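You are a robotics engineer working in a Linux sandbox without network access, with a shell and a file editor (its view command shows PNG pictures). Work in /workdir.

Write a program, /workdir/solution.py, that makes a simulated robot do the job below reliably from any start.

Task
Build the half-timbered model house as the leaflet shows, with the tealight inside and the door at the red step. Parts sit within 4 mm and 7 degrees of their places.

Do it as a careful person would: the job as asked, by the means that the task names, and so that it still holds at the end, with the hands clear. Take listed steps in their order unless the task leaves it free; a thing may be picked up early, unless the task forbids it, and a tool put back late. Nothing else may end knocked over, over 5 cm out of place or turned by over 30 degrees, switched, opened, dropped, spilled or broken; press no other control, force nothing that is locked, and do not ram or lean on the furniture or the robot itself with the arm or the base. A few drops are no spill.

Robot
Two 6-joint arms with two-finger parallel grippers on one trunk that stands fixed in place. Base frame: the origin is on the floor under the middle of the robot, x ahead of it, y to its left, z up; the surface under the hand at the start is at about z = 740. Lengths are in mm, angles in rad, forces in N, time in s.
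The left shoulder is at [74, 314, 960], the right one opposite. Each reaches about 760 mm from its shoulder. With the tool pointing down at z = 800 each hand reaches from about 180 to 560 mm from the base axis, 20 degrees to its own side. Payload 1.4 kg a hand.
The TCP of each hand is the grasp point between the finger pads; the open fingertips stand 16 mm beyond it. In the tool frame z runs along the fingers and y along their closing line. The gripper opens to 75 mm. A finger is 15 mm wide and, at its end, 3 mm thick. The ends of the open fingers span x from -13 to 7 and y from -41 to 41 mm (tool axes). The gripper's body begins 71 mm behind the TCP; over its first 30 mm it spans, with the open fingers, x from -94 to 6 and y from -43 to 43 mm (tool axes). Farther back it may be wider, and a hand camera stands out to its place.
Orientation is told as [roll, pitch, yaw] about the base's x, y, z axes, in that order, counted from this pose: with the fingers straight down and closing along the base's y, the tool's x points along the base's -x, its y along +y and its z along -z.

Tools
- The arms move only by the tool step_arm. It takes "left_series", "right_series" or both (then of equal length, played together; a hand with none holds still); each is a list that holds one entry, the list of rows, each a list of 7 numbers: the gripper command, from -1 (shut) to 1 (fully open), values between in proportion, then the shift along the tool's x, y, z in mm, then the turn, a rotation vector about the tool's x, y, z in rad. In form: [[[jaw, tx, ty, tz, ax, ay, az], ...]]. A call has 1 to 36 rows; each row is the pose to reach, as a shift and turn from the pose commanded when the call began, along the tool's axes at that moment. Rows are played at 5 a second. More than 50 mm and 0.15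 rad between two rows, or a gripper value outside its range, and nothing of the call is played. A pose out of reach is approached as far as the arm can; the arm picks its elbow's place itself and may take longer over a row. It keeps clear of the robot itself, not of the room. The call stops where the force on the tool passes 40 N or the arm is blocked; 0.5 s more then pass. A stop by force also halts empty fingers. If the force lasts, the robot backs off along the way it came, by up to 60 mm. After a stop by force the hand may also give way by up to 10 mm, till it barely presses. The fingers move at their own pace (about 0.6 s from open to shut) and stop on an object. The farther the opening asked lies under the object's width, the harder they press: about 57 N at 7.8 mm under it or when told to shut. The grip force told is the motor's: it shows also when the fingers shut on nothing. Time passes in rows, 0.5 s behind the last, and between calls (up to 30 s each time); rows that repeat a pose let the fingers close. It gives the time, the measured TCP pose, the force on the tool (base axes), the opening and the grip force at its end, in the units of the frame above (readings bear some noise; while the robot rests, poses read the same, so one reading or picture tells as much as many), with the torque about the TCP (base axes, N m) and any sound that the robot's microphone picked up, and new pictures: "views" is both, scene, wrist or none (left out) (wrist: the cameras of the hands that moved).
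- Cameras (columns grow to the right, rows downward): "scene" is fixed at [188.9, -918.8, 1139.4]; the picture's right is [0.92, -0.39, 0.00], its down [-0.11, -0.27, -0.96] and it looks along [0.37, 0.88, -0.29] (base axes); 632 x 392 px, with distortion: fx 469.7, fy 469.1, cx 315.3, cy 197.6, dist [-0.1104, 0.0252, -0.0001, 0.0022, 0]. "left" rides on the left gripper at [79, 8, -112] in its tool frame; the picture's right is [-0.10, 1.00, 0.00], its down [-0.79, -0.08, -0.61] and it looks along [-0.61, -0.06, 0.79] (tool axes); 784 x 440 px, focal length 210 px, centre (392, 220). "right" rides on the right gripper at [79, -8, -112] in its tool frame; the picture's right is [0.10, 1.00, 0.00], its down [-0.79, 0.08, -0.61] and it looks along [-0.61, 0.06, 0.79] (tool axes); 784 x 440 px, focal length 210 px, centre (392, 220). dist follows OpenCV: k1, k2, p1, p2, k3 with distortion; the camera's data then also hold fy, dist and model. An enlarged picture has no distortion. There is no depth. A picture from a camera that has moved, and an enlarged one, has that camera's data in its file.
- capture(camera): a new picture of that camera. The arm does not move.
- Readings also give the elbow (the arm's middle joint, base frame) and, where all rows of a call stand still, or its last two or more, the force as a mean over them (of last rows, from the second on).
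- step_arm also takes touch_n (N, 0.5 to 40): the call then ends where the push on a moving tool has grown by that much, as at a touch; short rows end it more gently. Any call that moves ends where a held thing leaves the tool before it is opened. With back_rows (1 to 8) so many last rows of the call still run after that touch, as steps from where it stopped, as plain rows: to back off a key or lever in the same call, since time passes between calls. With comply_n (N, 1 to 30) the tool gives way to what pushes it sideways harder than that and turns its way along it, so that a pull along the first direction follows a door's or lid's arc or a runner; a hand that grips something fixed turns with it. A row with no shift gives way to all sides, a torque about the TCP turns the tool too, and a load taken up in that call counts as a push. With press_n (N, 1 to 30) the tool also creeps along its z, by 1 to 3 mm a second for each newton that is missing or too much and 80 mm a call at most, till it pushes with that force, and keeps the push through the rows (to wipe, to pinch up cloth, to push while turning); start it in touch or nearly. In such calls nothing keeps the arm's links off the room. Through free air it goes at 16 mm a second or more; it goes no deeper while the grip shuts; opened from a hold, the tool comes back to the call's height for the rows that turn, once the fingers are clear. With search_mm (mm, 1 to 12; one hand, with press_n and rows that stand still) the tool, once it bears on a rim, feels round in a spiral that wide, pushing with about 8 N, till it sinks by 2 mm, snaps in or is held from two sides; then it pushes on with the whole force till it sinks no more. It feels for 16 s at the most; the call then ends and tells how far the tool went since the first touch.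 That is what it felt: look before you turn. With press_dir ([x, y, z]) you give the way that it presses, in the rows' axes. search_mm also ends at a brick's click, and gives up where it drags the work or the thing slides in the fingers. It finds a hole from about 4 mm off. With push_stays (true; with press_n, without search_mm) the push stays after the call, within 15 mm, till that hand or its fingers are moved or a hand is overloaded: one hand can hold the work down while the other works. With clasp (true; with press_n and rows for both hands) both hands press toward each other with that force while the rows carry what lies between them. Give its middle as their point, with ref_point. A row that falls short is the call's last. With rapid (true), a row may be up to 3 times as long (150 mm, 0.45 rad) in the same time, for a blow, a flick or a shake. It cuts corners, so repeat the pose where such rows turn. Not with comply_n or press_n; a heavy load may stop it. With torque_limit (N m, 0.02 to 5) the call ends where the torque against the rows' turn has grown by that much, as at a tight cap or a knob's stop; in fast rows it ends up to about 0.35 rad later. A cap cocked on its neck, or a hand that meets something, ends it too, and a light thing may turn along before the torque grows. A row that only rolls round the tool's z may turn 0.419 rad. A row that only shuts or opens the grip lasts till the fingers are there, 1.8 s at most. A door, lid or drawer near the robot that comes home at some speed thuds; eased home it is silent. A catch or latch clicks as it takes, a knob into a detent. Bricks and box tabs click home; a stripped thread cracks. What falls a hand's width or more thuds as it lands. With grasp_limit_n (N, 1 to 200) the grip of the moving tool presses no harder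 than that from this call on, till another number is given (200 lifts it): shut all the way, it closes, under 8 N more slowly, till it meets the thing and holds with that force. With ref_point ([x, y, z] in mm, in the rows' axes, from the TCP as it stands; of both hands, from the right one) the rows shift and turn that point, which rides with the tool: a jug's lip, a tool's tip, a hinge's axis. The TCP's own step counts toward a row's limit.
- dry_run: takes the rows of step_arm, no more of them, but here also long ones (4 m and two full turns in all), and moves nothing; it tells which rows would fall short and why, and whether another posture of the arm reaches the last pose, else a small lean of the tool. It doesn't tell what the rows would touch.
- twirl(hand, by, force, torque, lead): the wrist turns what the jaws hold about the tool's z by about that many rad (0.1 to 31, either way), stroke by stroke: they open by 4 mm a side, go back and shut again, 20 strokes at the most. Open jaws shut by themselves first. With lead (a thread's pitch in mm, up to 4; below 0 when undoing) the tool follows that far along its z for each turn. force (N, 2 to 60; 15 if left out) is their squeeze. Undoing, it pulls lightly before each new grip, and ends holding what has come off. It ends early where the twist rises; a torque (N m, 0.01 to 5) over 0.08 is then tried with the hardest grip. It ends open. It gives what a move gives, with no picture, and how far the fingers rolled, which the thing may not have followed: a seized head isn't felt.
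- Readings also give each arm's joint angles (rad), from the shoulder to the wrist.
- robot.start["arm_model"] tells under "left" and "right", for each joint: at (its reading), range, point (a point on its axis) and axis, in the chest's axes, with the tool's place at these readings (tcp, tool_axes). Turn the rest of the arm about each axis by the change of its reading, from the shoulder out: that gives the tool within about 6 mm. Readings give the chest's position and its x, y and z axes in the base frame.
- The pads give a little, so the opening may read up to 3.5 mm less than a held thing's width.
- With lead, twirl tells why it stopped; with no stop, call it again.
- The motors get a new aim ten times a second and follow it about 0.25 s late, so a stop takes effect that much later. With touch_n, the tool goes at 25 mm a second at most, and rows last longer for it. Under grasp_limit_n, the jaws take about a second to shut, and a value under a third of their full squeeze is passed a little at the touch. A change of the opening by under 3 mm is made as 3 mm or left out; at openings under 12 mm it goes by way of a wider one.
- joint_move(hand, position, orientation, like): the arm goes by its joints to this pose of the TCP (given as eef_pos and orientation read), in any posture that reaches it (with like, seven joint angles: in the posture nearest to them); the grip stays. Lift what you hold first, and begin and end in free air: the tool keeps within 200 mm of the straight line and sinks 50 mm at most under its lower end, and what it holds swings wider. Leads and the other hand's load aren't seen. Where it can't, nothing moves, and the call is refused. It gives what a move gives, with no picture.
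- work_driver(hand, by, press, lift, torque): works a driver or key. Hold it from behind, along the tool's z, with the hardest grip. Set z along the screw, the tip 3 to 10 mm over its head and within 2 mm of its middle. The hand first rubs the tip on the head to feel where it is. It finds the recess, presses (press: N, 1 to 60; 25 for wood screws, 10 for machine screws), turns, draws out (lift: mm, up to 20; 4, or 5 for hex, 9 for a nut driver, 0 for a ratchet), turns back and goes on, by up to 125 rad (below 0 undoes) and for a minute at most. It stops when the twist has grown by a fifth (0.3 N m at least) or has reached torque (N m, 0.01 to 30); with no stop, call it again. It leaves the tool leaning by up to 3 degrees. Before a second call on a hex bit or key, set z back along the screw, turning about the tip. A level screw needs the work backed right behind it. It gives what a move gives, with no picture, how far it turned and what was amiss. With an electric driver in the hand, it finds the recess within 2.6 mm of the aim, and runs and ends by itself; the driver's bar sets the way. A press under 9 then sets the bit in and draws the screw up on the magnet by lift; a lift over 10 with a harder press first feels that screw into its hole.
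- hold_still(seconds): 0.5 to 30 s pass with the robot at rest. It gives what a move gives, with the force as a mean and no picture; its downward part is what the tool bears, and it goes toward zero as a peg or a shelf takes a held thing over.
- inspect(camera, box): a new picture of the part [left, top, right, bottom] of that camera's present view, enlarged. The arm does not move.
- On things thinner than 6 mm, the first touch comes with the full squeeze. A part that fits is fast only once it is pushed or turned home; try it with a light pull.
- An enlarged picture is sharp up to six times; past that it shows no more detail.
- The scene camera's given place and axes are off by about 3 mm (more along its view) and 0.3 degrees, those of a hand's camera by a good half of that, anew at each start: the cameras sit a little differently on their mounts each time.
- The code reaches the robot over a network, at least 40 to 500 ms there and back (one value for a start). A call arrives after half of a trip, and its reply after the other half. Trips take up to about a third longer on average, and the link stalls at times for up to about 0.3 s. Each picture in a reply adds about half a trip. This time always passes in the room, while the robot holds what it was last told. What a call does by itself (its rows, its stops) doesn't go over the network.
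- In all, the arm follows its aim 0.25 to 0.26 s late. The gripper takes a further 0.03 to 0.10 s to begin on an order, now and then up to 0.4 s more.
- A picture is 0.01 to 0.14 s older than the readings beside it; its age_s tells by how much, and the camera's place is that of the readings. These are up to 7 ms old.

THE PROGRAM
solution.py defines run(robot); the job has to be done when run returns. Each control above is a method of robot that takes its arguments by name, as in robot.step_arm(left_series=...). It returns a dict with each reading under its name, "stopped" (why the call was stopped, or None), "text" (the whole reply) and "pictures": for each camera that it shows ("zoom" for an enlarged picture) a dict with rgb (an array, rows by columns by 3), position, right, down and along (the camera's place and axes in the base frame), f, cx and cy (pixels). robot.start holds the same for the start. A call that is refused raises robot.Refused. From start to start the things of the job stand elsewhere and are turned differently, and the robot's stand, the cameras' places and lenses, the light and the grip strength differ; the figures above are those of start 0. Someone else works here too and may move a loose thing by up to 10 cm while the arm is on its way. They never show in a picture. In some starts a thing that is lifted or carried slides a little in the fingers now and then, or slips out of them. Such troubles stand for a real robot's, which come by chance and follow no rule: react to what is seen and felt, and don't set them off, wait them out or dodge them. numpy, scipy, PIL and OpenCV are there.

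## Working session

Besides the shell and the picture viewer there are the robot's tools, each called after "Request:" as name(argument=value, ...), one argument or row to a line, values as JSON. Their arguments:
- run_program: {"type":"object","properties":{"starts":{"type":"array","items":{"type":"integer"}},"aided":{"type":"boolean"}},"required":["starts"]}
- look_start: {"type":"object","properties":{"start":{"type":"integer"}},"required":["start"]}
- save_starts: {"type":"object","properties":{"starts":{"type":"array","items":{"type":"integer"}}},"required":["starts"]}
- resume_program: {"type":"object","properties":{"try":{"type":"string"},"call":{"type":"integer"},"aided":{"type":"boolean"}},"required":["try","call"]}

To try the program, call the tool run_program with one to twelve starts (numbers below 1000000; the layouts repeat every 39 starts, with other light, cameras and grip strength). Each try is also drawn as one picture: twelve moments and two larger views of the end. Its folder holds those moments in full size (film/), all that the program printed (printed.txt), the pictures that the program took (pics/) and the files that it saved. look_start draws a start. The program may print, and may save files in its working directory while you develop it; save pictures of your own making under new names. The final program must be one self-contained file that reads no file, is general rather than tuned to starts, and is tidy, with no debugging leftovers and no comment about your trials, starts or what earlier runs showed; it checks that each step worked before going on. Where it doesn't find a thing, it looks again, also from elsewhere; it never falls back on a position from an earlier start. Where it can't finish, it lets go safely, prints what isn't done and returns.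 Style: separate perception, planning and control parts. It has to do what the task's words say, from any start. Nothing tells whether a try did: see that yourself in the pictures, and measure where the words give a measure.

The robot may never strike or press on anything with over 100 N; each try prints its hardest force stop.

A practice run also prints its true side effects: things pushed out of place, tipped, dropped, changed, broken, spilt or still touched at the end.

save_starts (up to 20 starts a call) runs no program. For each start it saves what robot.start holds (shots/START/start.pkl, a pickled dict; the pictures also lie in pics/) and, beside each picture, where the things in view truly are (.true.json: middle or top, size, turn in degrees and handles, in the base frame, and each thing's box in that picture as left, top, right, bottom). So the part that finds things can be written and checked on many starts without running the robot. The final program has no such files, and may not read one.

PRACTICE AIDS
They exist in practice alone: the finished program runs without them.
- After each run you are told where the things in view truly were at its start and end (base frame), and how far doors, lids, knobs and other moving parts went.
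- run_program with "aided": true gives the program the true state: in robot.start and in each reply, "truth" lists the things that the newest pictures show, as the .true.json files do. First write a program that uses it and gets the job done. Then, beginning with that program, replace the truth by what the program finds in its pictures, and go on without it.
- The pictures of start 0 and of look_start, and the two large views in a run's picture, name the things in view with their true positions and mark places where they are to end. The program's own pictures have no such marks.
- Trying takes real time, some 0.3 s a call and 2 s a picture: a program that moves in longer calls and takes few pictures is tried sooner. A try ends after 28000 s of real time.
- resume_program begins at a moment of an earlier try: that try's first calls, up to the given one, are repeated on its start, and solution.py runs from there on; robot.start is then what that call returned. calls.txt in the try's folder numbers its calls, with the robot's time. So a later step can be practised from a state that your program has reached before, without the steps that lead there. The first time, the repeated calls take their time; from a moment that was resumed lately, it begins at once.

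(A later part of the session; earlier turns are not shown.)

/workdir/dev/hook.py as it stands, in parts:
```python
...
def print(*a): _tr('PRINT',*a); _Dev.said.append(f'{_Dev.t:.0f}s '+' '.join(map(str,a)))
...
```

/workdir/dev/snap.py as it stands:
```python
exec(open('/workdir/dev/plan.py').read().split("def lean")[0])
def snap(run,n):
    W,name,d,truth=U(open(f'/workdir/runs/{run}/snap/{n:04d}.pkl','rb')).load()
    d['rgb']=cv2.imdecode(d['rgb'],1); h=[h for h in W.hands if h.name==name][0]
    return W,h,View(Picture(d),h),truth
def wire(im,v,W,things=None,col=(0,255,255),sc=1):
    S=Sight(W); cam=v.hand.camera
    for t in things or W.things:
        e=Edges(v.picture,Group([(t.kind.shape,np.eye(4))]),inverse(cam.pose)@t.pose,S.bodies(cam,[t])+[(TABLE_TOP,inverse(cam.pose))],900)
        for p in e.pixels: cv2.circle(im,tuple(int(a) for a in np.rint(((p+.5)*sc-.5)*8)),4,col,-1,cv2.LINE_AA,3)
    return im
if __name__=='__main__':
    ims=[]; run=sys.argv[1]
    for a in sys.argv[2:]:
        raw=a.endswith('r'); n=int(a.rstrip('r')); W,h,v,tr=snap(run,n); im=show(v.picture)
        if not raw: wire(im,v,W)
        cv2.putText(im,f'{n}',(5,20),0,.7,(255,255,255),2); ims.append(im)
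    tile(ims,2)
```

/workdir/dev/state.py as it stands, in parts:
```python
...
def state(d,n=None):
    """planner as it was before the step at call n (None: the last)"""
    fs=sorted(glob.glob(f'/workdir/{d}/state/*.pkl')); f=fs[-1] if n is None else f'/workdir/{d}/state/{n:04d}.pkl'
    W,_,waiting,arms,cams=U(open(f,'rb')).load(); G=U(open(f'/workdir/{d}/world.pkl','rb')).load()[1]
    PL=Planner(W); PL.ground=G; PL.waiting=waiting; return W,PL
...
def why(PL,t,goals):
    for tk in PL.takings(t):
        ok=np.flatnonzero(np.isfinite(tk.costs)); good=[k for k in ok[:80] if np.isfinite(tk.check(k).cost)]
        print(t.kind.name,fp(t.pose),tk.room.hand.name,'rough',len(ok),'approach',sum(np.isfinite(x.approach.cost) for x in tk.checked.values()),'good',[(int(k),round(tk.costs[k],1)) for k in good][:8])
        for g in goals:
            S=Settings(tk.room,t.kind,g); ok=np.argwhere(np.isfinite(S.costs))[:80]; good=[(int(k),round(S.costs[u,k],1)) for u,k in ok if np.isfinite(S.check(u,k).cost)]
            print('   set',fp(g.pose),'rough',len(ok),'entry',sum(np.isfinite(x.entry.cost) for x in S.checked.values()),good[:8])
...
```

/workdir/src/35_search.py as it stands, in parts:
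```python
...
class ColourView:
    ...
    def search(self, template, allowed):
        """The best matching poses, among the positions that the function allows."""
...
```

Request:
run_program(
  starts=[16,17,18,19,22,26,28,31,35,36,37,38],
  aided=true,
)

```text
start 16: the program ran to its end; ended at 1595 s after 812 calls; force stops 0; side effects: none; picture: runs/017_start16/film.png
truly, at the start (base frame, mm): house plinth middle [379.0, -117.0, 754.0], turned -164.0 degrees; electric tealight middle [590.0, -27.0, 756.0], turned 16.0 degrees; corner post middle [315.0, 381.0, 803.0], turned -4.0 degrees; corner post middle [367.0, 377.0, 803.0], turned -94.0 degrees; corner post middle [419.0, 373.0, 803.0], turned -4.0 degrees; corner post middle [311.0, 329.0, 803.0], turned -94.0 degrees; wall post middle [363.0, 325.0, 797.0], turned -4.0 degrees; wall post middle [415.0, 321.0, 797.0], turned -94.0 degrees; door panel middle [445.0, 195.0, 783.0], turned -91.0 degrees; window panel middle [443.0, 87.0, 783.0], turned -91.0 degrees; plaster panel middle [491.0, 194.0, 783.0], turned -91.0 degrees; plaster panel middle [489.0, 86.0, 783.0], turned -91.0 degrees; brick panel middle [537.0, 194.0, 783.0], turned -91.0 degrees; brick panel middle [535.0, 86.0, 783.0], turned -91.0 degrees; timber frame middle [311.0, -338.0, 747.0], turned 15.0 degrees; house gable middle [358.0, -457.0, 777.0], turned -87.0 degrees
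truly, at the end (base frame, mm): house plinth middle [340.0, -68.0, 754.0], turned 174.0 degrees; electric tealight middle [341.0, -68.0, 780.0], turned 38.0 degrees; corner post middle [419.0, -31.0, 810.0], turned 175.0 degrees; corner post middle [410.0, -121.0, 810.0], turned 84.0 degrees; corner post middle [261.0, -106.0, 810.0], turned -6.0 degrees; corner post middle [269.0, -16.0, 810.0], turned -96.0 degrees; wall post middle [344.0, -24.0, 804.0], turned -6.0 degrees; wall post middle [336.0, -113.0, 804.0], turned 174.0 degrees; door panel middle [381.0, -27.0, 803.0], turned -6.0 degrees; window panel middle [307.0, -20.0, 803.0], turned -6.0 degrees; plaster panel middle [299.0, -109.0, 803.0], turned -5.0 degrees; plaster panel middle [372.0, -118.0, 803.0], turned -6.0 degrees; brick panel middle [415.0, -75.0, 803.0], turned -96.0 degrees; brick panel middle [265.0, -60.0, 803.0], turned -95.0 degrees; timber frame middle [340.0, -68.0, 849.0], turned 174.0 degrees; house gable middle [265.0, -60.0, 894.0], turned -6.0 degrees
built 18 t 1595 pics 268 cpu 228 645s brick panel stands 9.9 mm and 4 degrees off. | 775s brick panel stands 5.4 mm and 5 degrees off. | 1162s ridge beam stands 2.3 mm and 7 degrees off. | 1595s Not built in: roof half, chimney.

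start 17: the program ran to its end; ended at 1072 s after 586 calls; force stops 0; side effects: house ridge is still touched; picture: runs/017_start17/film.png
truly, at the start (base frame, mm): house plinth middle [423.0, -5.0, 754.0], turned 99.0 degrees; electric tealight middle [618.0, 141.0, 756.0], turned -159.0 degrees; corner post middle [309.0, 435.0, 803.0], turned 36.0 degrees; corner post middle [351.0, 465.0, 803.0], turned -54.0 degrees; corner post middle [394.0, 495.0, 803.0], turned 36.0 degrees; corner post middle [339.0, 393.0, 803.0], turned -54.0 degrees; wall post middle [381.0, 423.0, 797.0], turned 36.0 degrees; wall post middle [424.0, 453.0, 797.0], turned -54.0 degrees; door panel middle [423.0, 296.0, 783.0], turned -90.0 degrees; window panel middle [422.0, 188.0, 783.0], turned -90.0 degrees; plaster panel middle [469.0, 296.0, 783.0], turned -90.0 degrees; plaster panel middle [468.0, 188.0, 783.0], turned -90.0 degrees; brick panel middle [515.0, 295.0, 783.0], turned -90.0 degrees; brick panel middle [514.0, 187.0, 783.0], turned -90.0 degrees; timber frame middle [372.0, -288.0, 747.0], turned 32.0 degrees; house gable middle [595.0, -403.0, 777.0], turned -65.0 degrees
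truly, at the end (base frame, mm): house plinth middle [332.0, -2.0, 754.0], turned 178.0 degrees; corner post middle [405.0, -49.0, 810.0], turned 90.0 degrees; corner post middle [258.0, 46.0, 810.0], turned -92.0 degrees; corner post middle [408.0, 41.0, 810.0], turned 177.0 degrees; corner post middle [256.0, -44.0, 810.0], turned -2.0 degrees; wall post middle [333.0, 44.0, 804.0], turned -2.0 degrees; wall post middle [330.0, -47.0, 804.0], turned -2.0 degrees; door panel middle [371.0, 43.0, 803.0], turned -2.0 degrees; window panel middle [295.0, 45.0, 803.0], turned -2.0 degrees; plaster panel middle [293.0, -46.0, 803.0], turned -1.0 degrees; plaster panel middle [367.0, -48.0, 803.0], turned -2.0 degrees; brick panel middle [257.0, 0.0, 803.0], turned -91.0 degrees; brick panel middle [406.0, -4.0, 803.0], turned -92.0 degrees; timber frame middle [332.0, -2.0, 849.0], turned 178.0 degrees; house gable middle [256.0, 1.0, 894.0], turned -1.0 degrees; house gable middle [407.0, -3.0, 894.0], turned 178.0 degrees
built 16 t 1072 pics 200 cpu 155  the ridge beam down. | 1068s Setback: there is no way to set the ridge beam down. | 1068s Setback: there is no way to set the ridge beam down. | 1068s Setback: there is no way to set the ridge beam down. | 1068s Setback: there is no way to set the ridge beam down. | 1072s Not built in: ridge beam, roof half, roof half, chimney.

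start 18: the program ran to its end; ended at 1241 s after 687 calls; force stops 0; side effects: none; picture: runs/017_start18/film.png
truly, at the start (base frame, mm): house plinth middle [470.0, 110.0, 754.0], turned -90.0 degrees; electric tealight middle [605.0, 379.0, 756.0], turned -160.0 degrees; corner post middle [333.0, 560.0, 803.0], turned 8.0 degrees; corner post middle [384.0, 567.0, 803.0], turned -82.0 degrees; corner post middle [436.0, 574.0, 803.0], turned 8.0 degrees; corner post middle [340.0, 508.0, 803.0], turned -82.0 degrees; wall post middle [391.0, 515.0, 797.0], turned 8.0 degrees; wall post middle [443.0, 522.0, 797.0], turned -82.0 degrees; door panel middle [428.0, 407.0, 783.0], turned -84.0 degrees; window panel middle [441.0, 299.0, 783.0], turned -84.0 degrees; plaster panel middle [474.0, 412.0, 783.0], turned -84.0 degrees; plaster panel middle [486.0, 304.0, 783.0], turned -84.0 degrees; brick panel middle [520.0, 417.0, 783.0], turned -84.0 degrees; brick panel middle [532.0, 309.0, 783.0], turned -84.0 degrees; timber frame middle [318.0, -203.0, 747.0], turned 174.0 degrees; house gable middle [494.0, -371.0, 777.0], turned 120.0 degrees
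truly, at the end (base frame, mm): house plinth middle [384.0, 108.0, 754.0], turned -61.0 degrees; corner post middle [380.0, 21.0, 810.0], turned 28.0 degrees; corner post middle [460.0, 64.0, 810.0], turned 119.0 degrees; corner post middle [308.0, 153.0, 810.0], turned -61.0 degrees; corner post middle [388.0, 196.0, 810.0], turned -152.0 degrees; wall post middle [423.0, 130.0, 804.0], turned -62.0 degrees; wall post middle [345.0, 87.0, 804.0], turned 119.0 degrees; door panel middle [326.0, 120.0, 803.0], turned 119.0 degrees; window panel middle [363.0, 54.0, 803.0], turned -61.0 degrees; plaster panel middle [441.0, 97.0, 803.0], turned 119.0 degrees; brick panel middle [347.0, 174.0, 803.0], turned -152.0 degrees; brick panel middle [421.0, 42.0, 803.0], turned 29.0 degrees; timber frame middle [383.0, 108.0, 849.0], turned 119.0 degrees; house gable middle [420.0, 42.0, 894.0], turned 120.0 degrees; house gable middle [348.0, 174.0, 894.0], turned -61.0 degrees; ridge beam middle [383.0, 108.0, 936.0], turned 119.0 degrees
built 20 t 1241 pics 230 cpu 180 1003s roof half stands 5.6 mm and 0 degrees off. | 1058s roof half isn't where it was. | 1241s The house is built.

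start 19: the program ran to its end; ended at 1310 s after 688 calls; force stops 0; side effects: none; picture: runs/017_start19/film.png
truly, at the start (base frame, mm): house plinth middle [314.0, -34.0, 754.0], turned 19.0 degrees; electric tealight middle [644.0, 47.0, 756.0], turned -7.0 degrees; corner post middle [406.0, 392.0, 803.0], turned 1.0 degrees; corner post middle [458.0, 393.0, 803.0], turned -89.0 degrees; corner post middle [510.0, 394.0, 803.0], turned 1.0 degrees; corner post middle [407.0, 340.0, 803.0], turned -89.0 degrees; wall post middle [459.0, 341.0, 797.0], turned 1.0 degrees; wall post middle [511.0, 342.0, 797.0], turned -89.0 degrees; door panel middle [401.0, 242.0, 783.0], turned -84.0 degrees; window panel middle [413.0, 134.0, 783.0], turned -84.0 degrees; plaster panel middle [446.0, 247.0, 783.0], turned -84.0 degrees; plaster panel middle [458.0, 139.0, 783.0], turned -84.0 degrees; brick panel middle [492.0, 252.0, 783.0], turned -84.0 degrees; brick panel middle [504.0, 144.0, 783.0], turned -84.0 degrees; timber frame middle [434.0, -282.0, 747.0], turned -106.0 degrees; house gable middle [429.0, -429.0, 777.0], turned -80.0 degrees
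truly, at the end (base frame, mm): house plinth middle [327.0, -39.0, 754.0], turned -11.0 degrees; corner post middle [261.0, 20.0, 810.0], turned -100.0 degrees; corner post middle [392.0, -96.0, 810.0], turned 79.0 degrees; corner post middle [245.0, -69.0, 810.0], turned -10.0 degrees; corner post middle [409.0, -8.0, 810.0], turned 169.0 degrees; wall post middle [319.0, -83.0, 804.0], turned -11.0 degrees; wall post middle [335.0, 5.0, 804.0], turned -11.0 degrees; door panel middle [282.0, -75.0, 803.0], turned -10.0 degrees; window panel middle [355.0, -89.0, 803.0], turned -10.0 degrees; plaster panel middle [298.0, 13.0, 803.0], turned -11.0 degrees; plaster panel middle [372.0, -1.0, 803.0], turned -9.0 degrees; brick panel middle [253.0, -24.0, 803.0], turned -100.0 degrees; timber frame middle [326.0, -38.0, 849.0], turned -11.0 degrees; house gable middle [401.0, -51.0, 894.0], turned -11.0 degrees; house gable middle [254.0, -24.0, 894.0], turned 169.0 degrees; ridge beam middle [327.0, -38.0, 936.0], turned -11.0 degrees
built 20 t 1310 pics 228 cpu 166 710s brick panel stands 4.0 mm and 1 degrees off. | 1216s roof half stands 5.6 mm and 2 degrees off. | 1310s The house is built.

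start 22: the program ran to its end; ended at 664 s after 329 calls; force stops 0; side effects: none; picture: runs/017_start22/film.png
truly, at the start (base frame, mm): house plinth middle [369.0, -99.0, 754.0], turned -35.0 degrees; electric tealight middle [703.0, 69.0, 756.0], turned -132.0 degrees; corner post middle [319.0, 389.0, 803.0], turned -21.0 degrees; corner post middle [367.0, 370.0, 803.0], turned -111.0 degrees; corner post middle [416.0, 351.0, 803.0], turned -21.0 degrees; corner post middle [300.0, 340.0, 803.0], turned -111.0 degrees; wall post middle [349.0, 322.0, 797.0], turned -21.0 degrees; wall post middle [397.0, 303.0, 797.0], turned -111.0 degrees; door panel middle [388.0, 194.0, 783.0], turned -80.0 degrees; window panel middle [408.0, 88.0, 783.0], turned -80.0 degrees; plaster panel middle [434.0, 202.0, 783.0], turned -80.0 degrees; plaster panel middle [453.0, 96.0, 783.0], turned -80.0 degrees; brick panel middle [479.0, 211.0, 783.0], turned -80.0 degrees; brick panel middle [498.0, 104.0, 783.0], turned -80.0 degrees; timber frame middle [331.0, -378.0, 747.0], turned -68.0 degrees; house gable middle [606.0, -446.0, 777.0], turned 164.0 degrees
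truly, at the end (base frame, mm): house plinth middle [373.0, -89.0, 754.0], turned -20.0 degrees; electric tealight middle [373.0, -89.0, 780.0], turned -153.0 degrees; corner post middle [428.0, -157.0, 810.0], turned 71.0 degrees; corner post middle [459.0, -73.0, 810.0], turned 160.0 degrees; corner post middle [287.0, -107.0, 810.0], turned -20.0 degrees; corner post middle [318.0, -21.0, 810.0], turned -110.0 degrees; wall post middle [357.0, -132.0, 804.0], turned -19.0 degrees; wall post middle [388.0, -47.0, 804.0], turned 160.0 degrees; door panel middle [388.0, 194.0, 783.0], turned -80.0 degrees; window panel middle [408.0, 88.0, 783.0], turned -80.0 degrees; plaster panel middle [353.0, -34.0, 803.0], turned -20.0 degrees; plaster panel middle [423.0, -60.0, 803.0], turned -20.0 degrees; brick panel middle [479.0, 211.0, 783.0], turned -80.0 degrees; brick panel middle [303.0, -63.0, 803.0], turned -109.0 degrees; timber frame middle [331.0, -378.0, 747.0], turned -68.0 degrees; house gable middle [606.0, -446.0, 777.0], turned 164.0 degrees
built 10 t 664 pics 115 cpu 116  brick panel in. | 628s Setback: there is no way to build the brick panel in. | 628s Setback: there is no way to build the brick panel in. | 628s Setback: there is no way to build the brick panel in. | 664s Not built in: brick panel, window panel, door panel, timber frame, gable, gable, ridge beam, roof half, roof half, chimney.

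start 26: the program ran to its end; ended at 239 s after 109 calls; force stops 0; side effects: none; picture: runs/017_start26/film.png
truly, at the start (base frame, mm): house plinth middle [509.0, -26.0, 754.0], turned -92.0 degrees; electric tealight middle [675.0, 188.0, 756.0], turned -21.0 degrees; corner post middle [367.0, 390.0, 803.0], turned 2.0 degrees; corner post middle [419.0, 392.0, 803.0], turned -88.0 degrees; corner post middle [471.0, 393.0, 803.0], turned 2.0 degrees; corner post middle [369.0, 338.0, 803.0], turned -88.0 degrees; wall post middle [421.0, 340.0, 797.0], turned 2.0 degrees; wall post middle [473.0, 341.0, 797.0], turned -88.0 degrees; door panel middle [489.0, 254.0, 783.0], turned -90.0 degrees; window panel middle [489.0, 146.0, 783.0], turned -90.0 degrees; plaster panel middle [535.0, 254.0, 783.0], turned -90.0 degrees; plaster panel middle [535.0, 146.0, 783.0], turned -90.0 degrees; brick panel middle [581.0, 254.0, 783.0], turned -90.0 degrees; brick panel middle [581.0, 146.0, 783.0], turned -90.0 degrees; timber frame middle [401.0, -208.0, 747.0], turned -178.0 degrees; house gable middle [543.0, -348.0, 777.0], turned -174.0 degrees
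truly, at the end (base frame, mm): house plinth middle [366.0, 44.0, 754.0], turned -71.0 degrees; electric tealight middle [675.0, 188.0, 756.0], turned -21.0 degrees; corner post middle [367.0, 390.0, 803.0], turned 2.0 degrees; corner post middle [419.0, 392.0, 803.0], turned -88.0 degrees; corner post middle [471.0, 393.0, 803.0], turned 2.0 degrees; corner post middle [369.0, 338.0, 803.0], turned -88.0 degrees; wall post middle [421.0, 340.0, 797.0], turned 2.0 degrees; wall post middle [473.0, 341.0, 797.0], turned -88.0 degrees; door panel middle [489.0, 254.0, 783.0], turned -90.0 degrees; window panel middle [489.0, 146.0, 783.0], turned -90.0 degrees; plaster panel middle [535.0, 254.0, 783.0], turned -90.0 degrees; plaster panel middle [535.0, 146.0, 783.0], turned -90.0 degrees; brick panel middle [581.0, 254.0, 783.0], turned -90.0 degrees; brick panel middle [581.0, 146.0, 783.0], turned -90.0 degrees; timber frame middle [319.0, -279.0, 747.0], turned 74.0 degrees; house gable middle [543.0, -348.0, 777.0], turned -174.0 degrees
built 0 t 239 pics 22 cpu 42 e tealight in. | 224s Setback: there is no way to build the tealight in. | 239s Not built in: tealight, corner post, corner post, corner post, corner post, wall post, wall post, plaster panel, plaster panel, brick panel, brick panel, window panel, door panel, timber frame, gable, gable, ridge beam, roof half, roof half, chimney.

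start 28: the program ran to its end; ended at 1176 s after 672 calls; force stops 0; side effects: none; picture: runs/017_start28/film.png
truly, at the start (base frame, mm): house plinth middle [484.0, 8.0, 754.0], turned -97.0 degrees; electric tealight middle [652.0, 143.0, 756.0], turned 39.0 degrees; corner post middle [359.0, 494.0, 803.0], turned -27.0 degrees; corner post middle [406.0, 471.0, 803.0], turned -117.0 degrees; corner post middle [452.0, 447.0, 803.0], turned -27.0 degrees; corner post middle [336.0, 448.0, 803.0], turned -117.0 degrees; wall post middle [382.0, 424.0, 797.0], turned -27.0 degrees; wall post middle [428.0, 401.0, 797.0], turned -117.0 degrees; door panel middle [427.0, 298.0, 783.0], turned -87.0 degrees; window panel middle [433.0, 190.0, 783.0], turned -87.0 degrees; plaster panel middle [472.0, 300.0, 783.0], turned -87.0 degrees; plaster panel middle [479.0, 192.0, 783.0], turned -87.0 degrees; brick panel middle [518.0, 303.0, 783.0], turned -87.0 degrees; brick panel middle [524.0, 195.0, 783.0], turned -87.0 degrees; timber frame middle [428.0, -243.0, 747.0], turned 112.0 degrees; house gable middle [593.0, -468.0, 777.0], turned -32.0 degrees
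truly, at the end (base frame, mm): house plinth middle [333.0, 69.0, 754.0], turned -68.0 degrees; electric tealight middle [333.0, 69.0, 780.0], turned -54.0 degrees; corner post middle [319.0, -18.0, 810.0], turned 22.0 degrees; corner post middle [347.0, 155.0, 810.0], turned -158.0 degrees; corner post middle [263.0, 122.0, 810.0], turned -68.0 degrees; corner post middle [402.0, 16.0, 810.0], turned 111.0 degrees; wall post middle [291.0, 52.0, 804.0], turned -68.0 degrees; wall post middle [375.0, 85.0, 804.0], turned -67.0 degrees; door panel middle [277.0, 86.0, 803.0], turned 112.0 degrees; window panel middle [305.0, 17.0, 803.0], turned -68.0 degrees; plaster panel middle [361.0, 119.0, 803.0], turned 112.0 degrees; plaster panel middle [388.0, 51.0, 803.0], turned -69.0 degrees; brick panel middle [305.0, 139.0, 803.0], turned 21.0 degrees; brick panel middle [361.0, -1.0, 803.0], turned 22.0 degrees; timber frame middle [332.0, 69.0, 849.0], turned 112.0 degrees; house gable middle [361.0, -1.0, 894.0], turned -68.0 degrees
built 20 t 1176 pics 232 cpu 175 801s timber frame isn't where it was. | 1176s The house is built.

start 31: the program ran to its end; ended at 137 s after 66 calls; force stops 0; side effects: none; picture: runs/017_start31/film.png
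truly, at the start (base frame, mm): house plinth middle [459.0, -16.0, 754.0], turned 0.0 degrees; electric tealight middle [730.0, 42.0, 756.0], turned -119.0 degrees; corner post middle [383.0, 408.0, 803.0], turned 3.0 degrees; corner post middle [435.0, 411.0, 803.0], turned -87.0 degrees; corner post middle [487.0, 414.0, 803.0], turned 3.0 degrees; corner post middle [386.0, 356.0, 803.0], turned -87.0 degrees; wall post middle [438.0, 359.0, 797.0], turned 3.0 degrees; wall post middle [490.0, 362.0, 797.0], turned -87.0 degrees; door panel middle [421.0, 265.0, 783.0], turned -93.0 degrees; window panel middle [416.0, 157.0, 783.0], turned -93.0 degrees; plaster panel middle [467.0, 262.0, 783.0], turned -93.0 degrees; plaster panel middle [462.0, 154.0, 783.0], turned -93.0 degrees; brick panel middle [513.0, 260.0, 783.0], turned -93.0 degrees; brick panel middle [507.0, 152.0, 783.0], turned -93.0 degrees; timber frame middle [473.0, -205.0, 747.0], turned -151.0 degrees; house gable middle [402.0, -404.0, 777.0], turned -46.0 degrees
truly, at the end (base frame, mm): house plinth middle [356.0, -28.0, 754.0], turned 3.0 degrees; electric tealight middle [730.0, 42.0, 756.0], turned -119.0 degrees; corner post middle [383.0, 408.0, 803.0], turned 3.0 degrees; corner post middle [435.0, 411.0, 803.0], turned -87.0 degrees; corner post middle [487.0, 414.0, 803.0], turned 3.0 degrees; corner post middle [386.0, 356.0, 803.0], turned -87.0 degrees; wall post middle [438.0, 359.0, 797.0], turned 3.0 degrees; wall post middle [490.0, 362.0, 797.0], turned -87.0 degrees; door panel middle [421.0, 265.0, 783.0], turned -93.0 degrees; window panel middle [416.0, 157.0, 783.0], turned -93.0 degrees; plaster panel middle [467.0, 262.0, 783.0], turned -93.0 degrees;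 plaster panel middle [462.0, 154.0, 783.0], turned -93.0 degrees; brick panel middle [513.0, 260.0, 783.0], turned -93.0 degrees; brick panel middle [507.0, 152.0, 783.0], turned -93.0 degrees; timber frame middle [473.0, -205.0, 747.0], turned -151.0 degrees; house gable middle [402.0, -404.0, 777.0], turned -46.0 degrees
built 0 t 136 pics 16 cpu 27 e tealight in. | 125s Setback: there is no way to build the tealight in. | 136s Not built in: tealight, corner post, corner post, corner post, corner post, wall post, wall post, plaster panel, plaster panel, brick panel, brick panel, window panel, door panel, timber frame, gable, gable, ridge beam, roof half, roof half, chimney.

start 35: the program ran to its end; ended at 1308 s after 741 calls; force stops 0; side effects: none; picture: runs/017_start35/film.png
truly, at the start (base frame, mm): house plinth middle [427.0, 26.0, 754.0], turned -18.0 degrees; electric tealight middle [649.0, 195.0, 756.0], turned 51.0 degrees; corner post middle [401.0, 480.0, 803.0], turned 3.0 degrees; corner post middle [453.0, 483.0, 803.0], turned -87.0 degrees; corner post middle [505.0, 486.0, 803.0], turned 3.0 degrees; corner post middle [404.0, 429.0, 803.0], turned -87.0 degrees; wall post middle [456.0, 431.0, 797.0], turned 3.0 degrees; wall post middle [508.0, 434.0, 797.0], turned -87.0 degrees; door panel middle [415.0, 300.0, 783.0], turned -80.0 degrees; window panel middle [433.0, 194.0, 783.0], turned -80.0 degrees; plaster panel middle [460.0, 308.0, 783.0], turned -80.0 degrees; plaster panel middle [478.0, 201.0, 783.0], turned -80.0 degrees; brick panel middle [505.0, 315.0, 783.0], turned -80.0 degrees; brick panel middle [524.0, 209.0, 783.0], turned -80.0 degrees; timber frame middle [374.0, -182.0, 747.0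], turned 162.0 degrees; house gable middle [361.0, -451.0, 777.0], turned -75.0 degrees
truly, at the end (base frame, mm): house plinth middle [365.0, 34.0, 754.0], turned -8.0 degrees; corner post middle [297.0, 90.0, 810.0], turned -98.0 degrees; corner post middle [446.0, 68.0, 810.0], turned 171.0 degrees; corner post middle [284.0, 0.0, 810.0], turned -8.0 degrees; corner post middle [433.0, -21.0, 810.0], turned 82.0 degrees; wall post middle [372.0, 79.0, 804.0], turned 171.0 degrees; wall post middle [359.0, -10.0, 804.0], turned 172.0 degrees; door panel middle [321.0, -5.0, 803.0], turned -8.0 degrees; window panel middle [396.0, -15.0, 803.0], turned -8.0 degrees; plaster panel middle [335.0, 84.0, 803.0], turned -9.0 degrees; plaster panel middle [408.0, 73.0, 803.0], turned -7.0 degrees; timber frame middle [365.0, 34.0, 849.0], turned 172.0 degrees; house gable middle [440.0, 23.0, 894.0], turned -8.0 degrees; house gable middle [290.0, 46.0, 894.0], turned -8.0 degrees; ridge beam middle [364.0, 34.0, 936.0], turned -9.0 degrees; roof half middle [359.0, -15.0, 910.0], turned -8.0 degrees
built 19 t 1308 pics 280 cpu 187 imney in. | 1299s Setback: there is no way to build the chimney in. | 1299s Setback: there is no way to build the chimney in. | 1299s Setback: there is no way to build the chimney in. | 1299s Setback: there is no way to build the chimney in. | 1299s Setback: there is no way to build the chimney in. | 1308s Not built in: chimney.

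start 36: the program ran to its end; ended at 1208 s after 592 calls; force stops 0; side effects: house panel is still touched; picture: runs/017_start36/film.png
truly, at the start (base frame, mm): house plinth middle [408.0, -54.0, 754.0], turned 173.0 degrees; electric tealight middle [606.0, 61.0, 756.0], turned 7.0 degrees; corner post middle [367.0, 345.0, 803.0], turned 32.0 degrees; corner post middle [411.0, 373.0, 803.0], turned -58.0 degrees; corner post middle [455.0, 400.0, 803.0], turned 32.0 degrees; corner post middle [394.0, 301.0, 803.0], turned -58.0 degrees; wall post middle [438.0, 329.0, 797.0], turned 32.0 degrees; wall post middle [482.0, 356.0, 797.0], turned -58.0 degrees; door panel middle [435.0, 208.0, 783.0], turned -92.0 degrees; window panel middle [431.0, 100.0, 783.0], turned -92.0 degrees; plaster panel middle [481.0, 206.0, 783.0], turned -92.0 degrees; plaster panel middle [477.0, 98.0, 783.0], turned -92.0 degrees; brick panel middle [527.0, 204.0, 783.0], turned -92.0 degrees; brick panel middle [523.0, 96.0, 783.0], turned -92.0 degrees; timber frame middle [423.0, -267.0, 747.0], turned -70.0 degrees; house gable middle [289.0, -450.0, 777.0], turned -63.0 degrees
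truly, at the end (base frame, mm): house plinth middle [319.0, -61.0, 754.0], turned 179.0 degrees; electric tealight middle [320.0, -60.0, 780.0], turned 59.0 degrees; corner post middle [394.0, -117.0, 814.0], turned 89.0 degrees; corner post middle [394.0, -16.0, 810.0], turned -180.0 degrees; corner post middle [244.0, -15.0, 810.0], turned -88.0 degrees; corner post middle [243.0, -118.0, 814.0], turned -1.0 degrees; wall post middle [320.0, -16.0, 804.0], turned 0.0 degrees; wall post middle [319.0, -117.0, 808.0], turned 180.0 degrees; door panel middle [426.0, 207.0, 783.0], turned -89.0 degrees; window panel middle [428.0, 100.0, 783.0], turned -89.0 degrees; plaster panel middle [282.0, -116.0, 802.0], turned 1.0 degrees; plaster panel middle [357.0, -115.0, 802.0], turned 1.0 degrees; brick panel middle [394.0, -62.0, 803.0], turned -90.0 degrees; brick panel middle [379.0, 281.0, 1031.0], turned -145.0 degrees; timber frame middle [423.0, -267.0, 747.0], turned -70.0 degrees; house gable middle [289.0, -450.0, 777.0], turned -63.0 degrees
built 10 t 1208 pics 220 cpu 142 w in the hand. | 1161s brick panel doesn't show in the hand. | 1174s brick panel doesn't show in the hand. | 1187s brick panel doesn't show in the hand. | 1205s brick panel doesn't show in the hand. | 1208s Not built in: brick panel, window panel, door panel, timber frame, gable, gable, ridge beam, roof half, roof half, chimney.

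start 37: the program ran to its end; ended at 1449 s after 803 calls; force stops 0; side effects: none; picture: runs/017_start37/film.png
truly, at the start (base frame, mm): house plinth middle [468.0, 74.0, 754.0], turned 169.0 degrees; electric tealight middle [580.0, 255.0, 756.0], turned -107.0 degrees; corner post middle [418.0, 515.0, 803.0], turned 2.0 degrees; corner post middle [470.0, 517.0, 803.0], turned -88.0 degrees; corner post middle [522.0, 519.0, 803.0], turned 2.0 degrees; corner post middle [420.0, 463.0, 803.0], turned -88.0 degrees; wall post middle [472.0, 465.0, 797.0], turned 2.0 degrees; wall post middle [524.0, 467.0, 797.0], turned -88.0 degrees; door panel middle [378.0, 349.0, 783.0], turned -84.0 degrees; window panel middle [389.0, 242.0, 783.0], turned -84.0 degrees; plaster panel middle [424.0, 354.0, 783.0], turned -84.0 degrees; plaster panel middle [435.0, 247.0, 783.0], turned -84.0 degrees; brick panel middle [470.0, 359.0, 783.0], turned -84.0 degrees; brick panel middle [480.0, 251.0, 783.0], turned -84.0 degrees; timber frame middle [409.0, -193.0, 747.0], turned -4.0 degrees; house gable middle [535.0, -424.0, 777.0], turned -62.0 degrees
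truly, at the end (base frame, mm): house plinth middle [384.0, 73.0, 754.0], turned 176.0 degrees; electric tealight middle [384.0, 73.0, 780.0], turned 30.0 degrees; corner post middle [312.0, 123.0, 810.0], turned -94.0 degrees; corner post middle [456.0, 23.0, 810.0], turned 87.0 degrees; corner post middle [307.0, 33.0, 810.0], turned -4.0 degrees; corner post middle [462.0, 112.0, 810.0], turned 177.0 degrees; wall post middle [387.0, 118.0, 804.0], turned 176.0 degrees; wall post middle [381.0, 28.0, 804.0], turned 176.0 degrees; door panel middle [424.0, 115.0, 803.0], turned 176.0 degrees; window panel middle [350.0, 121.0, 803.0], turned -4.0 degrees; plaster panel middle [344.0, 30.0, 803.0], turned 176.0 degrees; plaster panel middle [418.0, 26.0, 803.0], turned -4.0 degrees; brick panel middle [310.0, 78.0, 803.0], turned 86.0 degrees; brick panel middle [459.0, 67.0, 803.0], turned -94.0 degrees; timber frame middle [385.0, 73.0, 849.0], turned -4.0 degrees; house gable middle [459.0, 67.0, 894.0], turned -4.0 degrees
built 20 t 1449 pics 302 cpu 232 967s ridge beam doesn't go into its place. | 1203s roof half stands 4.2 mm and 3 degrees off. | 1329s chimney doesn't go into its place. | 1398s chimney doesn't go into its place. | 1449s The house is built.

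start 38: the program ran to its end; ended at 1629 s after 845 calls; force stops 0; side effects: none; picture: runs/017_start38/film.png
truly, at the start (base frame, mm): house plinth middle [419.0, 106.0, 754.0], turned -108.0 degrees; electric tealight middle [599.0, 173.0, 756.0], turned 35.0 degrees; corner post middle [295.0, 594.0, 803.0], turned -6.0 degrees; corner post middle [347.0, 589.0, 803.0], turned -96.0 degrees; corner post middle [399.0, 584.0, 803.0], turned -6.0 degrees; corner post middle [290.0, 542.0, 803.0], turned -96.0 degrees; wall post middle [342.0, 537.0, 797.0], turned -6.0 degrees; wall post middle [394.0, 532.0, 797.0], turned -96.0 degrees; door panel middle [442.0, 417.0, 783.0], turned -89.0 degrees; window panel middle [445.0, 309.0, 783.0], turned -89.0 degrees; plaster panel middle [488.0, 418.0, 783.0], turned -89.0 degrees; plaster panel middle [491.0, 310.0, 783.0], turned -89.0 degrees; brick panel middle [534.0, 420.0, 783.0], turned -89.0 degrees; brick panel middle [537.0, 312.0, 783.0], turned -89.0 degrees; timber frame middle [304.0, -153.0, 747.0], turned 1.0 degrees; house gable middle [706.0, -206.0, 777.0], turned -21.0 degrees
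truly, at the end (base frame, mm): house plinth middle [380.0, 108.0, 754.0], turned -155.0 degrees; electric tealight middle [379.0, 107.0, 780.0], turned 49.0 degrees; corner post middle [292.0, 116.0, 810.0], turned -65.0 degrees; corner post middle [428.0, 180.0, 810.0], turned -154.0 degrees; corner post middle [331.0, 35.0, 810.0], turned 26.0 degrees; corner post middle [467.0, 99.0, 810.0], turned 115.0 degrees; wall post middle [360.0, 149.0, 804.0], turned 25.0 degrees; wall post middle [399.0, 67.0, 804.0], turned -155.0 degrees; door panel middle [394.0, 164.0, 803.0], turned -155.0 degrees; window panel middle [326.0, 132.0, 803.0], turned 25.0 degrees; plaster panel middle [432.0, 83.0, 803.0], turned -155.0 degrees; plaster panel middle [365.0, 51.0, 803.0], turned -154.0 degrees; brick panel middle [312.0, 76.0, 803.0], turned 116.0 degrees; brick panel middle [447.0, 139.0, 803.0], turned -65.0 degrees; timber frame middle [379.0, 107.0, 849.0], turned 25.0 degrees; house gable middle [447.0, 140.0, 894.0], turned -155.0 degrees
built 16 t 1629 pics 342 cpu 228  ridge beam isn't where it was. | 1497s ridge beam isn't where it was. | 1502s ridge beam isn't where it was. | 1511s ridge beam isn't where it was. | 1563s ridge beam isn't where it was. | 1616s ridge beam isn't where it was. | 1620s ridge beam isn't where it was. | 1629s Not built in: ridge beam, roof half, roof half, chimney.
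```

```bash
cd /workdir
for s in 35 36 37 38; do cp runs/017_start$s/world.pkl cache/w$s.pkl; done; cp -r src /tmp/src_017
python3 - <<'E'
import cv2,numpy as np
ims=[cv2.imread(f'/workdir/runs/017_start{s}/film.png')[600:1000] for s in (18,19,28,37)]
cv2.imwrite('/workdir/v/m.png',np.vstack(ims))
E
```

```text
(no output)
```

View /workdir/v/m.png

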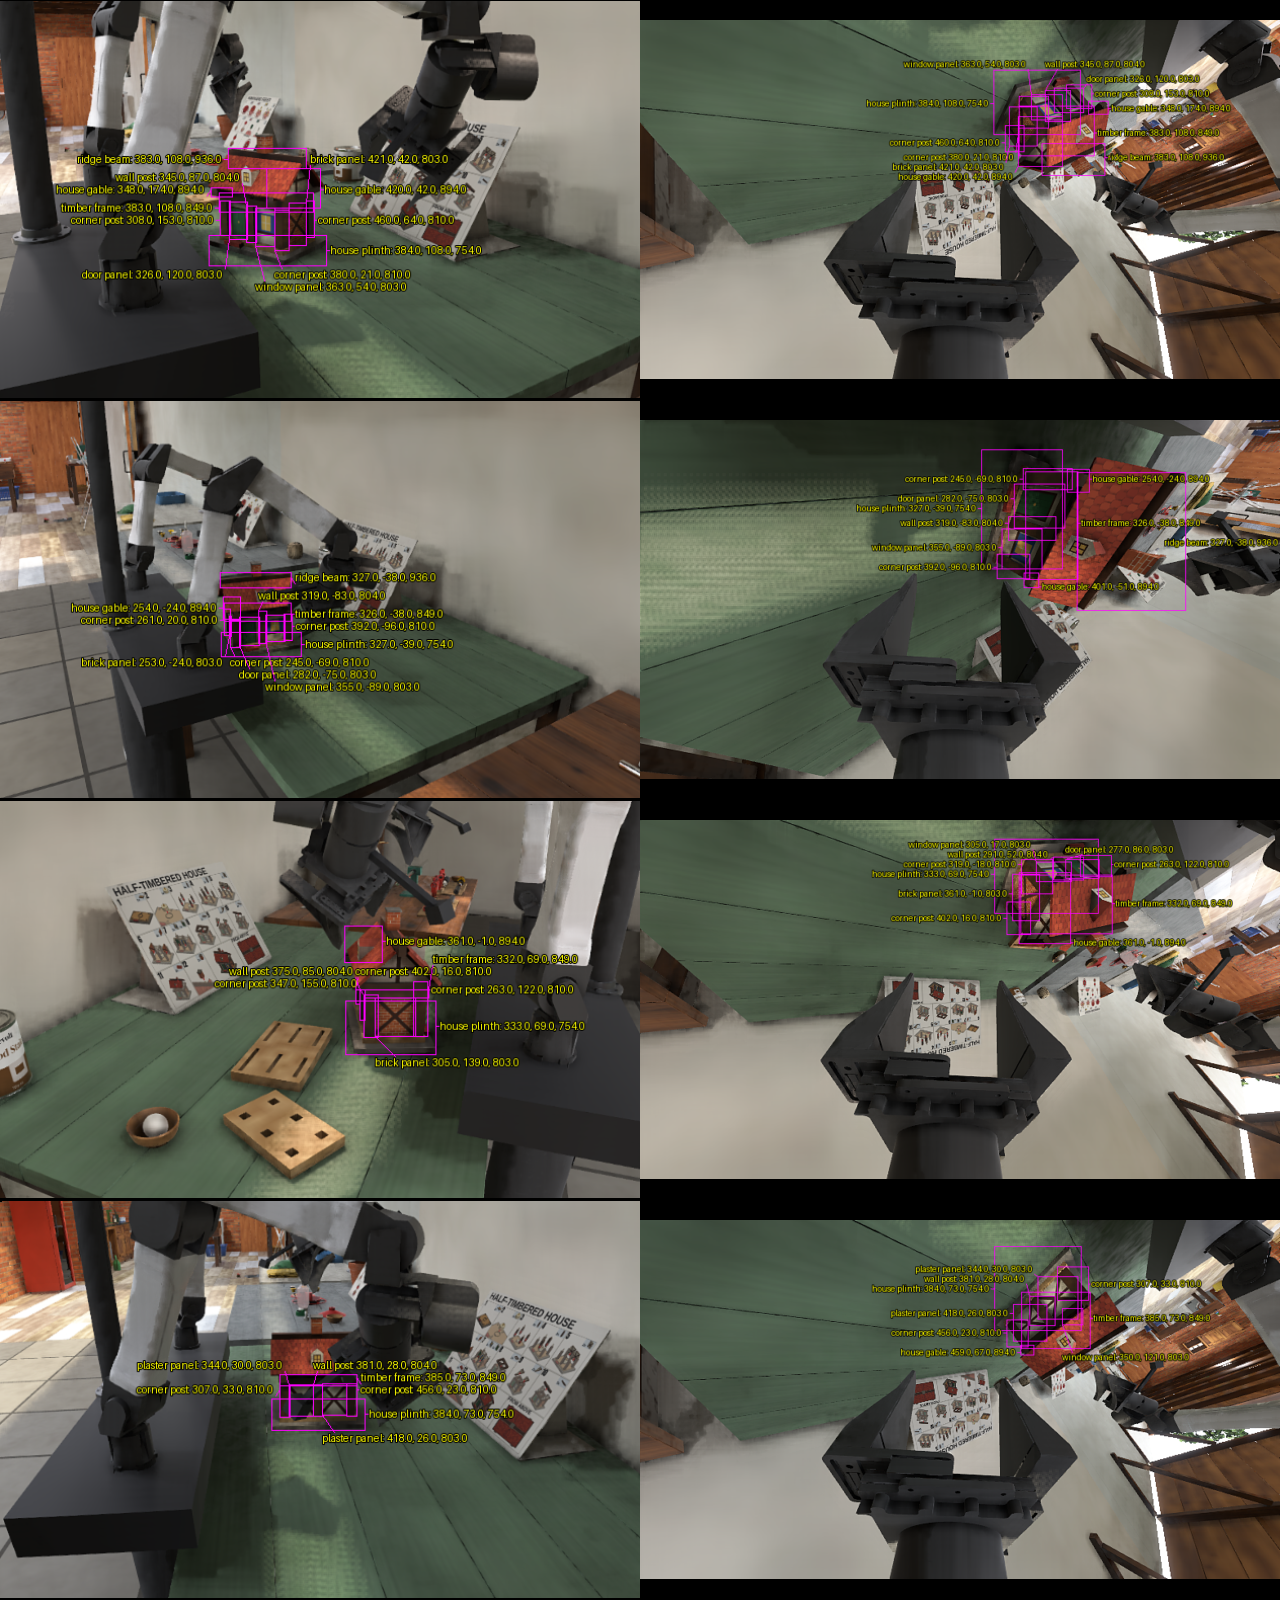

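```bash
cd /workdir; cat > dev/sum.py <<'E'
"""dev/sum.py RUN [starts]: one line per try; part+hand+dabs, > = rest, ! = setback"""
import sys,glob,re
short={'tealight':'tl','corner':'cp','wall':'wp','plaster':'pp','brick':'bp','window':'wi','door':'do','timber':'FR','gable':'GA','ridge':'RI','roof':'RO','chimney':'CH','plinth':'pl'}
for f in sorted(glob.glob(f'/workdir/runs/{sys.argv[1]}_start*/trace.txt'),key=lambda f:int(re.search(r'start(\d+)',f)[1])):
    s=re.search(r'start(\d+)',f)[1]
    if len(sys.argv)>2 and s not in sys.argv[2:]: continue
    out=[]; cur=None; hand=''; last=''
    for l in open(f):
        w=l.split(); 
        if len(w)<3: continue
        if w[2]=='TAKE': hand='L' if ' left ' in l else 'R'
        if w[2]=='SET': out.append([short[w[3]]+hand+('>' if 'REST' in l else ''),0]); cur=out[-1]
        if w[2]=='press' and w[3]=='13': cur[1]+=1
        if w[2]=='SHOVE':
            p=[tuple(map(float,m)) for m in re.findall(r'\((-?\d+),(-?\d+),',l)]; want=complex(*p[1])-complex(*p[0]); p0=complex(*p[0]); out.append(['s'+short[w[3]]+('T' if 'top' in l else ''),0])
        if w[2]=='SHOVED':
            p=complex(*map(float,re.search(r'\((-?\d+),(-?\d+),',l).groups())); out[-1][0]+='%.0f%%'%(100*((p-p0)/want).real)
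        if w[2]=='STOPPED': out.append(['(stop %s)'%('force' if 'force' in l else 'blocked' if 'blocked' in l else l[-60:]),0])
        if w[2]=='PRINT':
            t=l.split('PRINT ')[1].replace('Setback: ','').replace('the ','').strip()[:42]
            if t!=last: out.append([f'!{w[1]} {t}',0])
            last=t
        elif w[2] in('SET','TAKE'): last=''
    print(s+':',' '.join(a+(str(n) if n>1 else '') for a,n in out)[:1100]); print()
E
python3 dev/sum.py 017
```

```text
16: spl94% spl89% tlR cpL2 cpL2 cpL2 cpL3 wpL2 wpL ppL3 ppL2 bpL9 !c337 brick panel stands 9.9 mm and 4 degrees of bpR2 bpL2 !c402 brick panel stands 5.4 mm and 5 degrees of bpR wiL4 doL2 FRR2 GAR GAR2 RIR !c599 ridge beam stands 2.3 mm and 7 degrees off RIR2 ROR sROT12% sROT59% sRO73% sRO75% sRO-126% sROT4% sRO79% sRO77% sROT5% sROT46% !c812 Not built in: roof half, chimney.

17: spl99% spl75% spl87% spl91% spl99% tlL2 cpL cpL2 cpL cpL wpL wpL3 ppL2 ppL3 bpL bpL3 wiL2 doL2 FRR GAR sGA104% GAR RIL12 !c585 ridge beam doesn't go into its place. !c585 there is no way to set ridge beam down. !c586 Not built in: ridge beam, roof half, roof 

18: RIL> spl59% spl75% spl80% tlL cpL cpL3 cpL cpL3 wpL2 wpL2 ppL2 ppL2 bpL2 bpL2 wiL2 doL2 FRR2 GAL GAR RIL ROR !c557 roof half stands 5.6 mm and 0 degrees off. ROR2 sROT !c585 roof half isn't where it was. sRO19% sROT27% sROT40% ROL2 CHR2 !c687 The house is built.

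19: spl65% spl59% spl6% spl73% spl48% spl40% tlL3 cpL2 cpL3 cpL3 cpL2 wpL wpL ppL ppL2 bpL3 !c376 brick panel stands 4.0 mm and 1 degrees of bpR2 bpL2 wiL doL FRR GAR2 GAR RIL ROL ROR !c639 roof half stands 5.6 mm and 2 degrees off. ROR CHR2 !c688 The house is built.

22: spl87% spl72% tlL3 cpL2 cpL2 cpL cpL> cpL3 wpL2 wpL3 ppL ppL2 bpL !c328 there is no way to build brick panel in. !c329 Not built in: brick panel, window panel, d

26: FRR> RIL> spl74% spl81% spl91% spl90% !c107 there is no way to build tealight in. !c109 Not built in: tealight, corner post, corne

28: RIR> spl76% spl94% spl82% spl85% tlL2 cpL cpL cpL2 cpL5 wpL3 wpL ppL2 ppL bpL2 bpL2 wiL2 doL2 !c458 timber frame isn't where it was. FRR GAR7 GAR RIR4 ROR> ROR sROT61% ROL CHR !c672 The house is built.

31: spl78% spl77% spl53% !c65 there is no way to build tealight in. !c66 Not built in: tealight, corner post, corne

35: spl81% tlL2 cpL cpL2 cpL (stop g left the tool; the commanded pose is now the measured one
) !c118 left arm stopped: stopped in row 6 (left h cpL12 !c180 corner post doesn't go into its place. cpL> cpL !c216 corner post stands elsewhere now. !c218 corner post isn't where it was. cpL12 !c271 corner post doesn't go into its place. cpL wpL2 wpL2 ppL2 ppL bpL3 !c431 brick panel stands 3.3 mm and 3 degrees of bpR bpL3 wiL2 doL3 FRR GAR2 GAR2 RIR3 ROR sROT54% ROL sCH93% !c740 there is no way to build chimney in. !c741 Not built in: chimney.

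36: spl63% spl87% tlR cpL cpL2 cpL4 cpL2 wpL wpL2 ppL2 ppL bpL9 !c327 brick panel stands 7.5 mm and 2 degrees of bpR5 bpL8 !c446 brick panel stands 8.3 mm and 3 degrees of bpL7 !c503 brick panel stands 11.3 mm and 3 degrees o bpL7 !c540 brick panel doesn't show in hand. bpL> !c542 brick panel doesn't show in hand. bpL> !c547 brick panel doesn't show in hand. bpL> !c554 brick panel doesn't show in hand. bpL> !c561 brick panel doesn't show in hand. bpL> !c568 brick panel doesn't show in hand. bpL> !c575 brick panel doesn't show in hand. bpL> !c582 brick panel doesn't show in hand. bpL>2 !c591 brick panel doesn't show in hand. !c592 Not built in: brick panel, window panel, d

37: RIR> spl85% spl58% tlL cpL cpL cpL cpL wpL wpL2 ppL2 ppL2 bpL2 bpL3 wiL2 doL2 FRR3 GAR GAR RIR12 !c531 ridge beam doesn't go into its place. RIR3 ROR sROT4% sROT8% sROT93% ROL> ROL !c662 roof half stands 4.2 mm and 3 degrees off. ROL CHR12 !c733 chimney doesn't go into its place. CHR12 !c774 chimney doesn't go into its place. CHR> CHR !c803 The house is built.

38: spl81% spl78% spl86% tlL12 !c127 tealight doesn't go into its place. tlL> tlR3 cpL3 cpL cpL2 cpL12 !c287 corner post doesn't go into its place. cpL wpL wpL ppL ppL2 bpL2 bpL !c469 brick panel stands 3.7 mm and 3 degrees of bpL3 wiL2 doL4 FRL GAR2 GAR> GAL3 RIL12 !c714 ridge beam doesn't go into its place. RIL12 !c755 ridge beam doesn't go into its place. RIL> !c764 ridge beam isn't where it was. !c775 ridge beam isn't where it was. !c779 ridge beam isn't where it was. !c786 ridge beam isn't where it was. !c812 ridge beam isn't where it was. !c838 ridge beam isn't where it was. !c842 ridge beam isn't where it was. !c845 Not built in: ridge beam, roof half, roof 
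```

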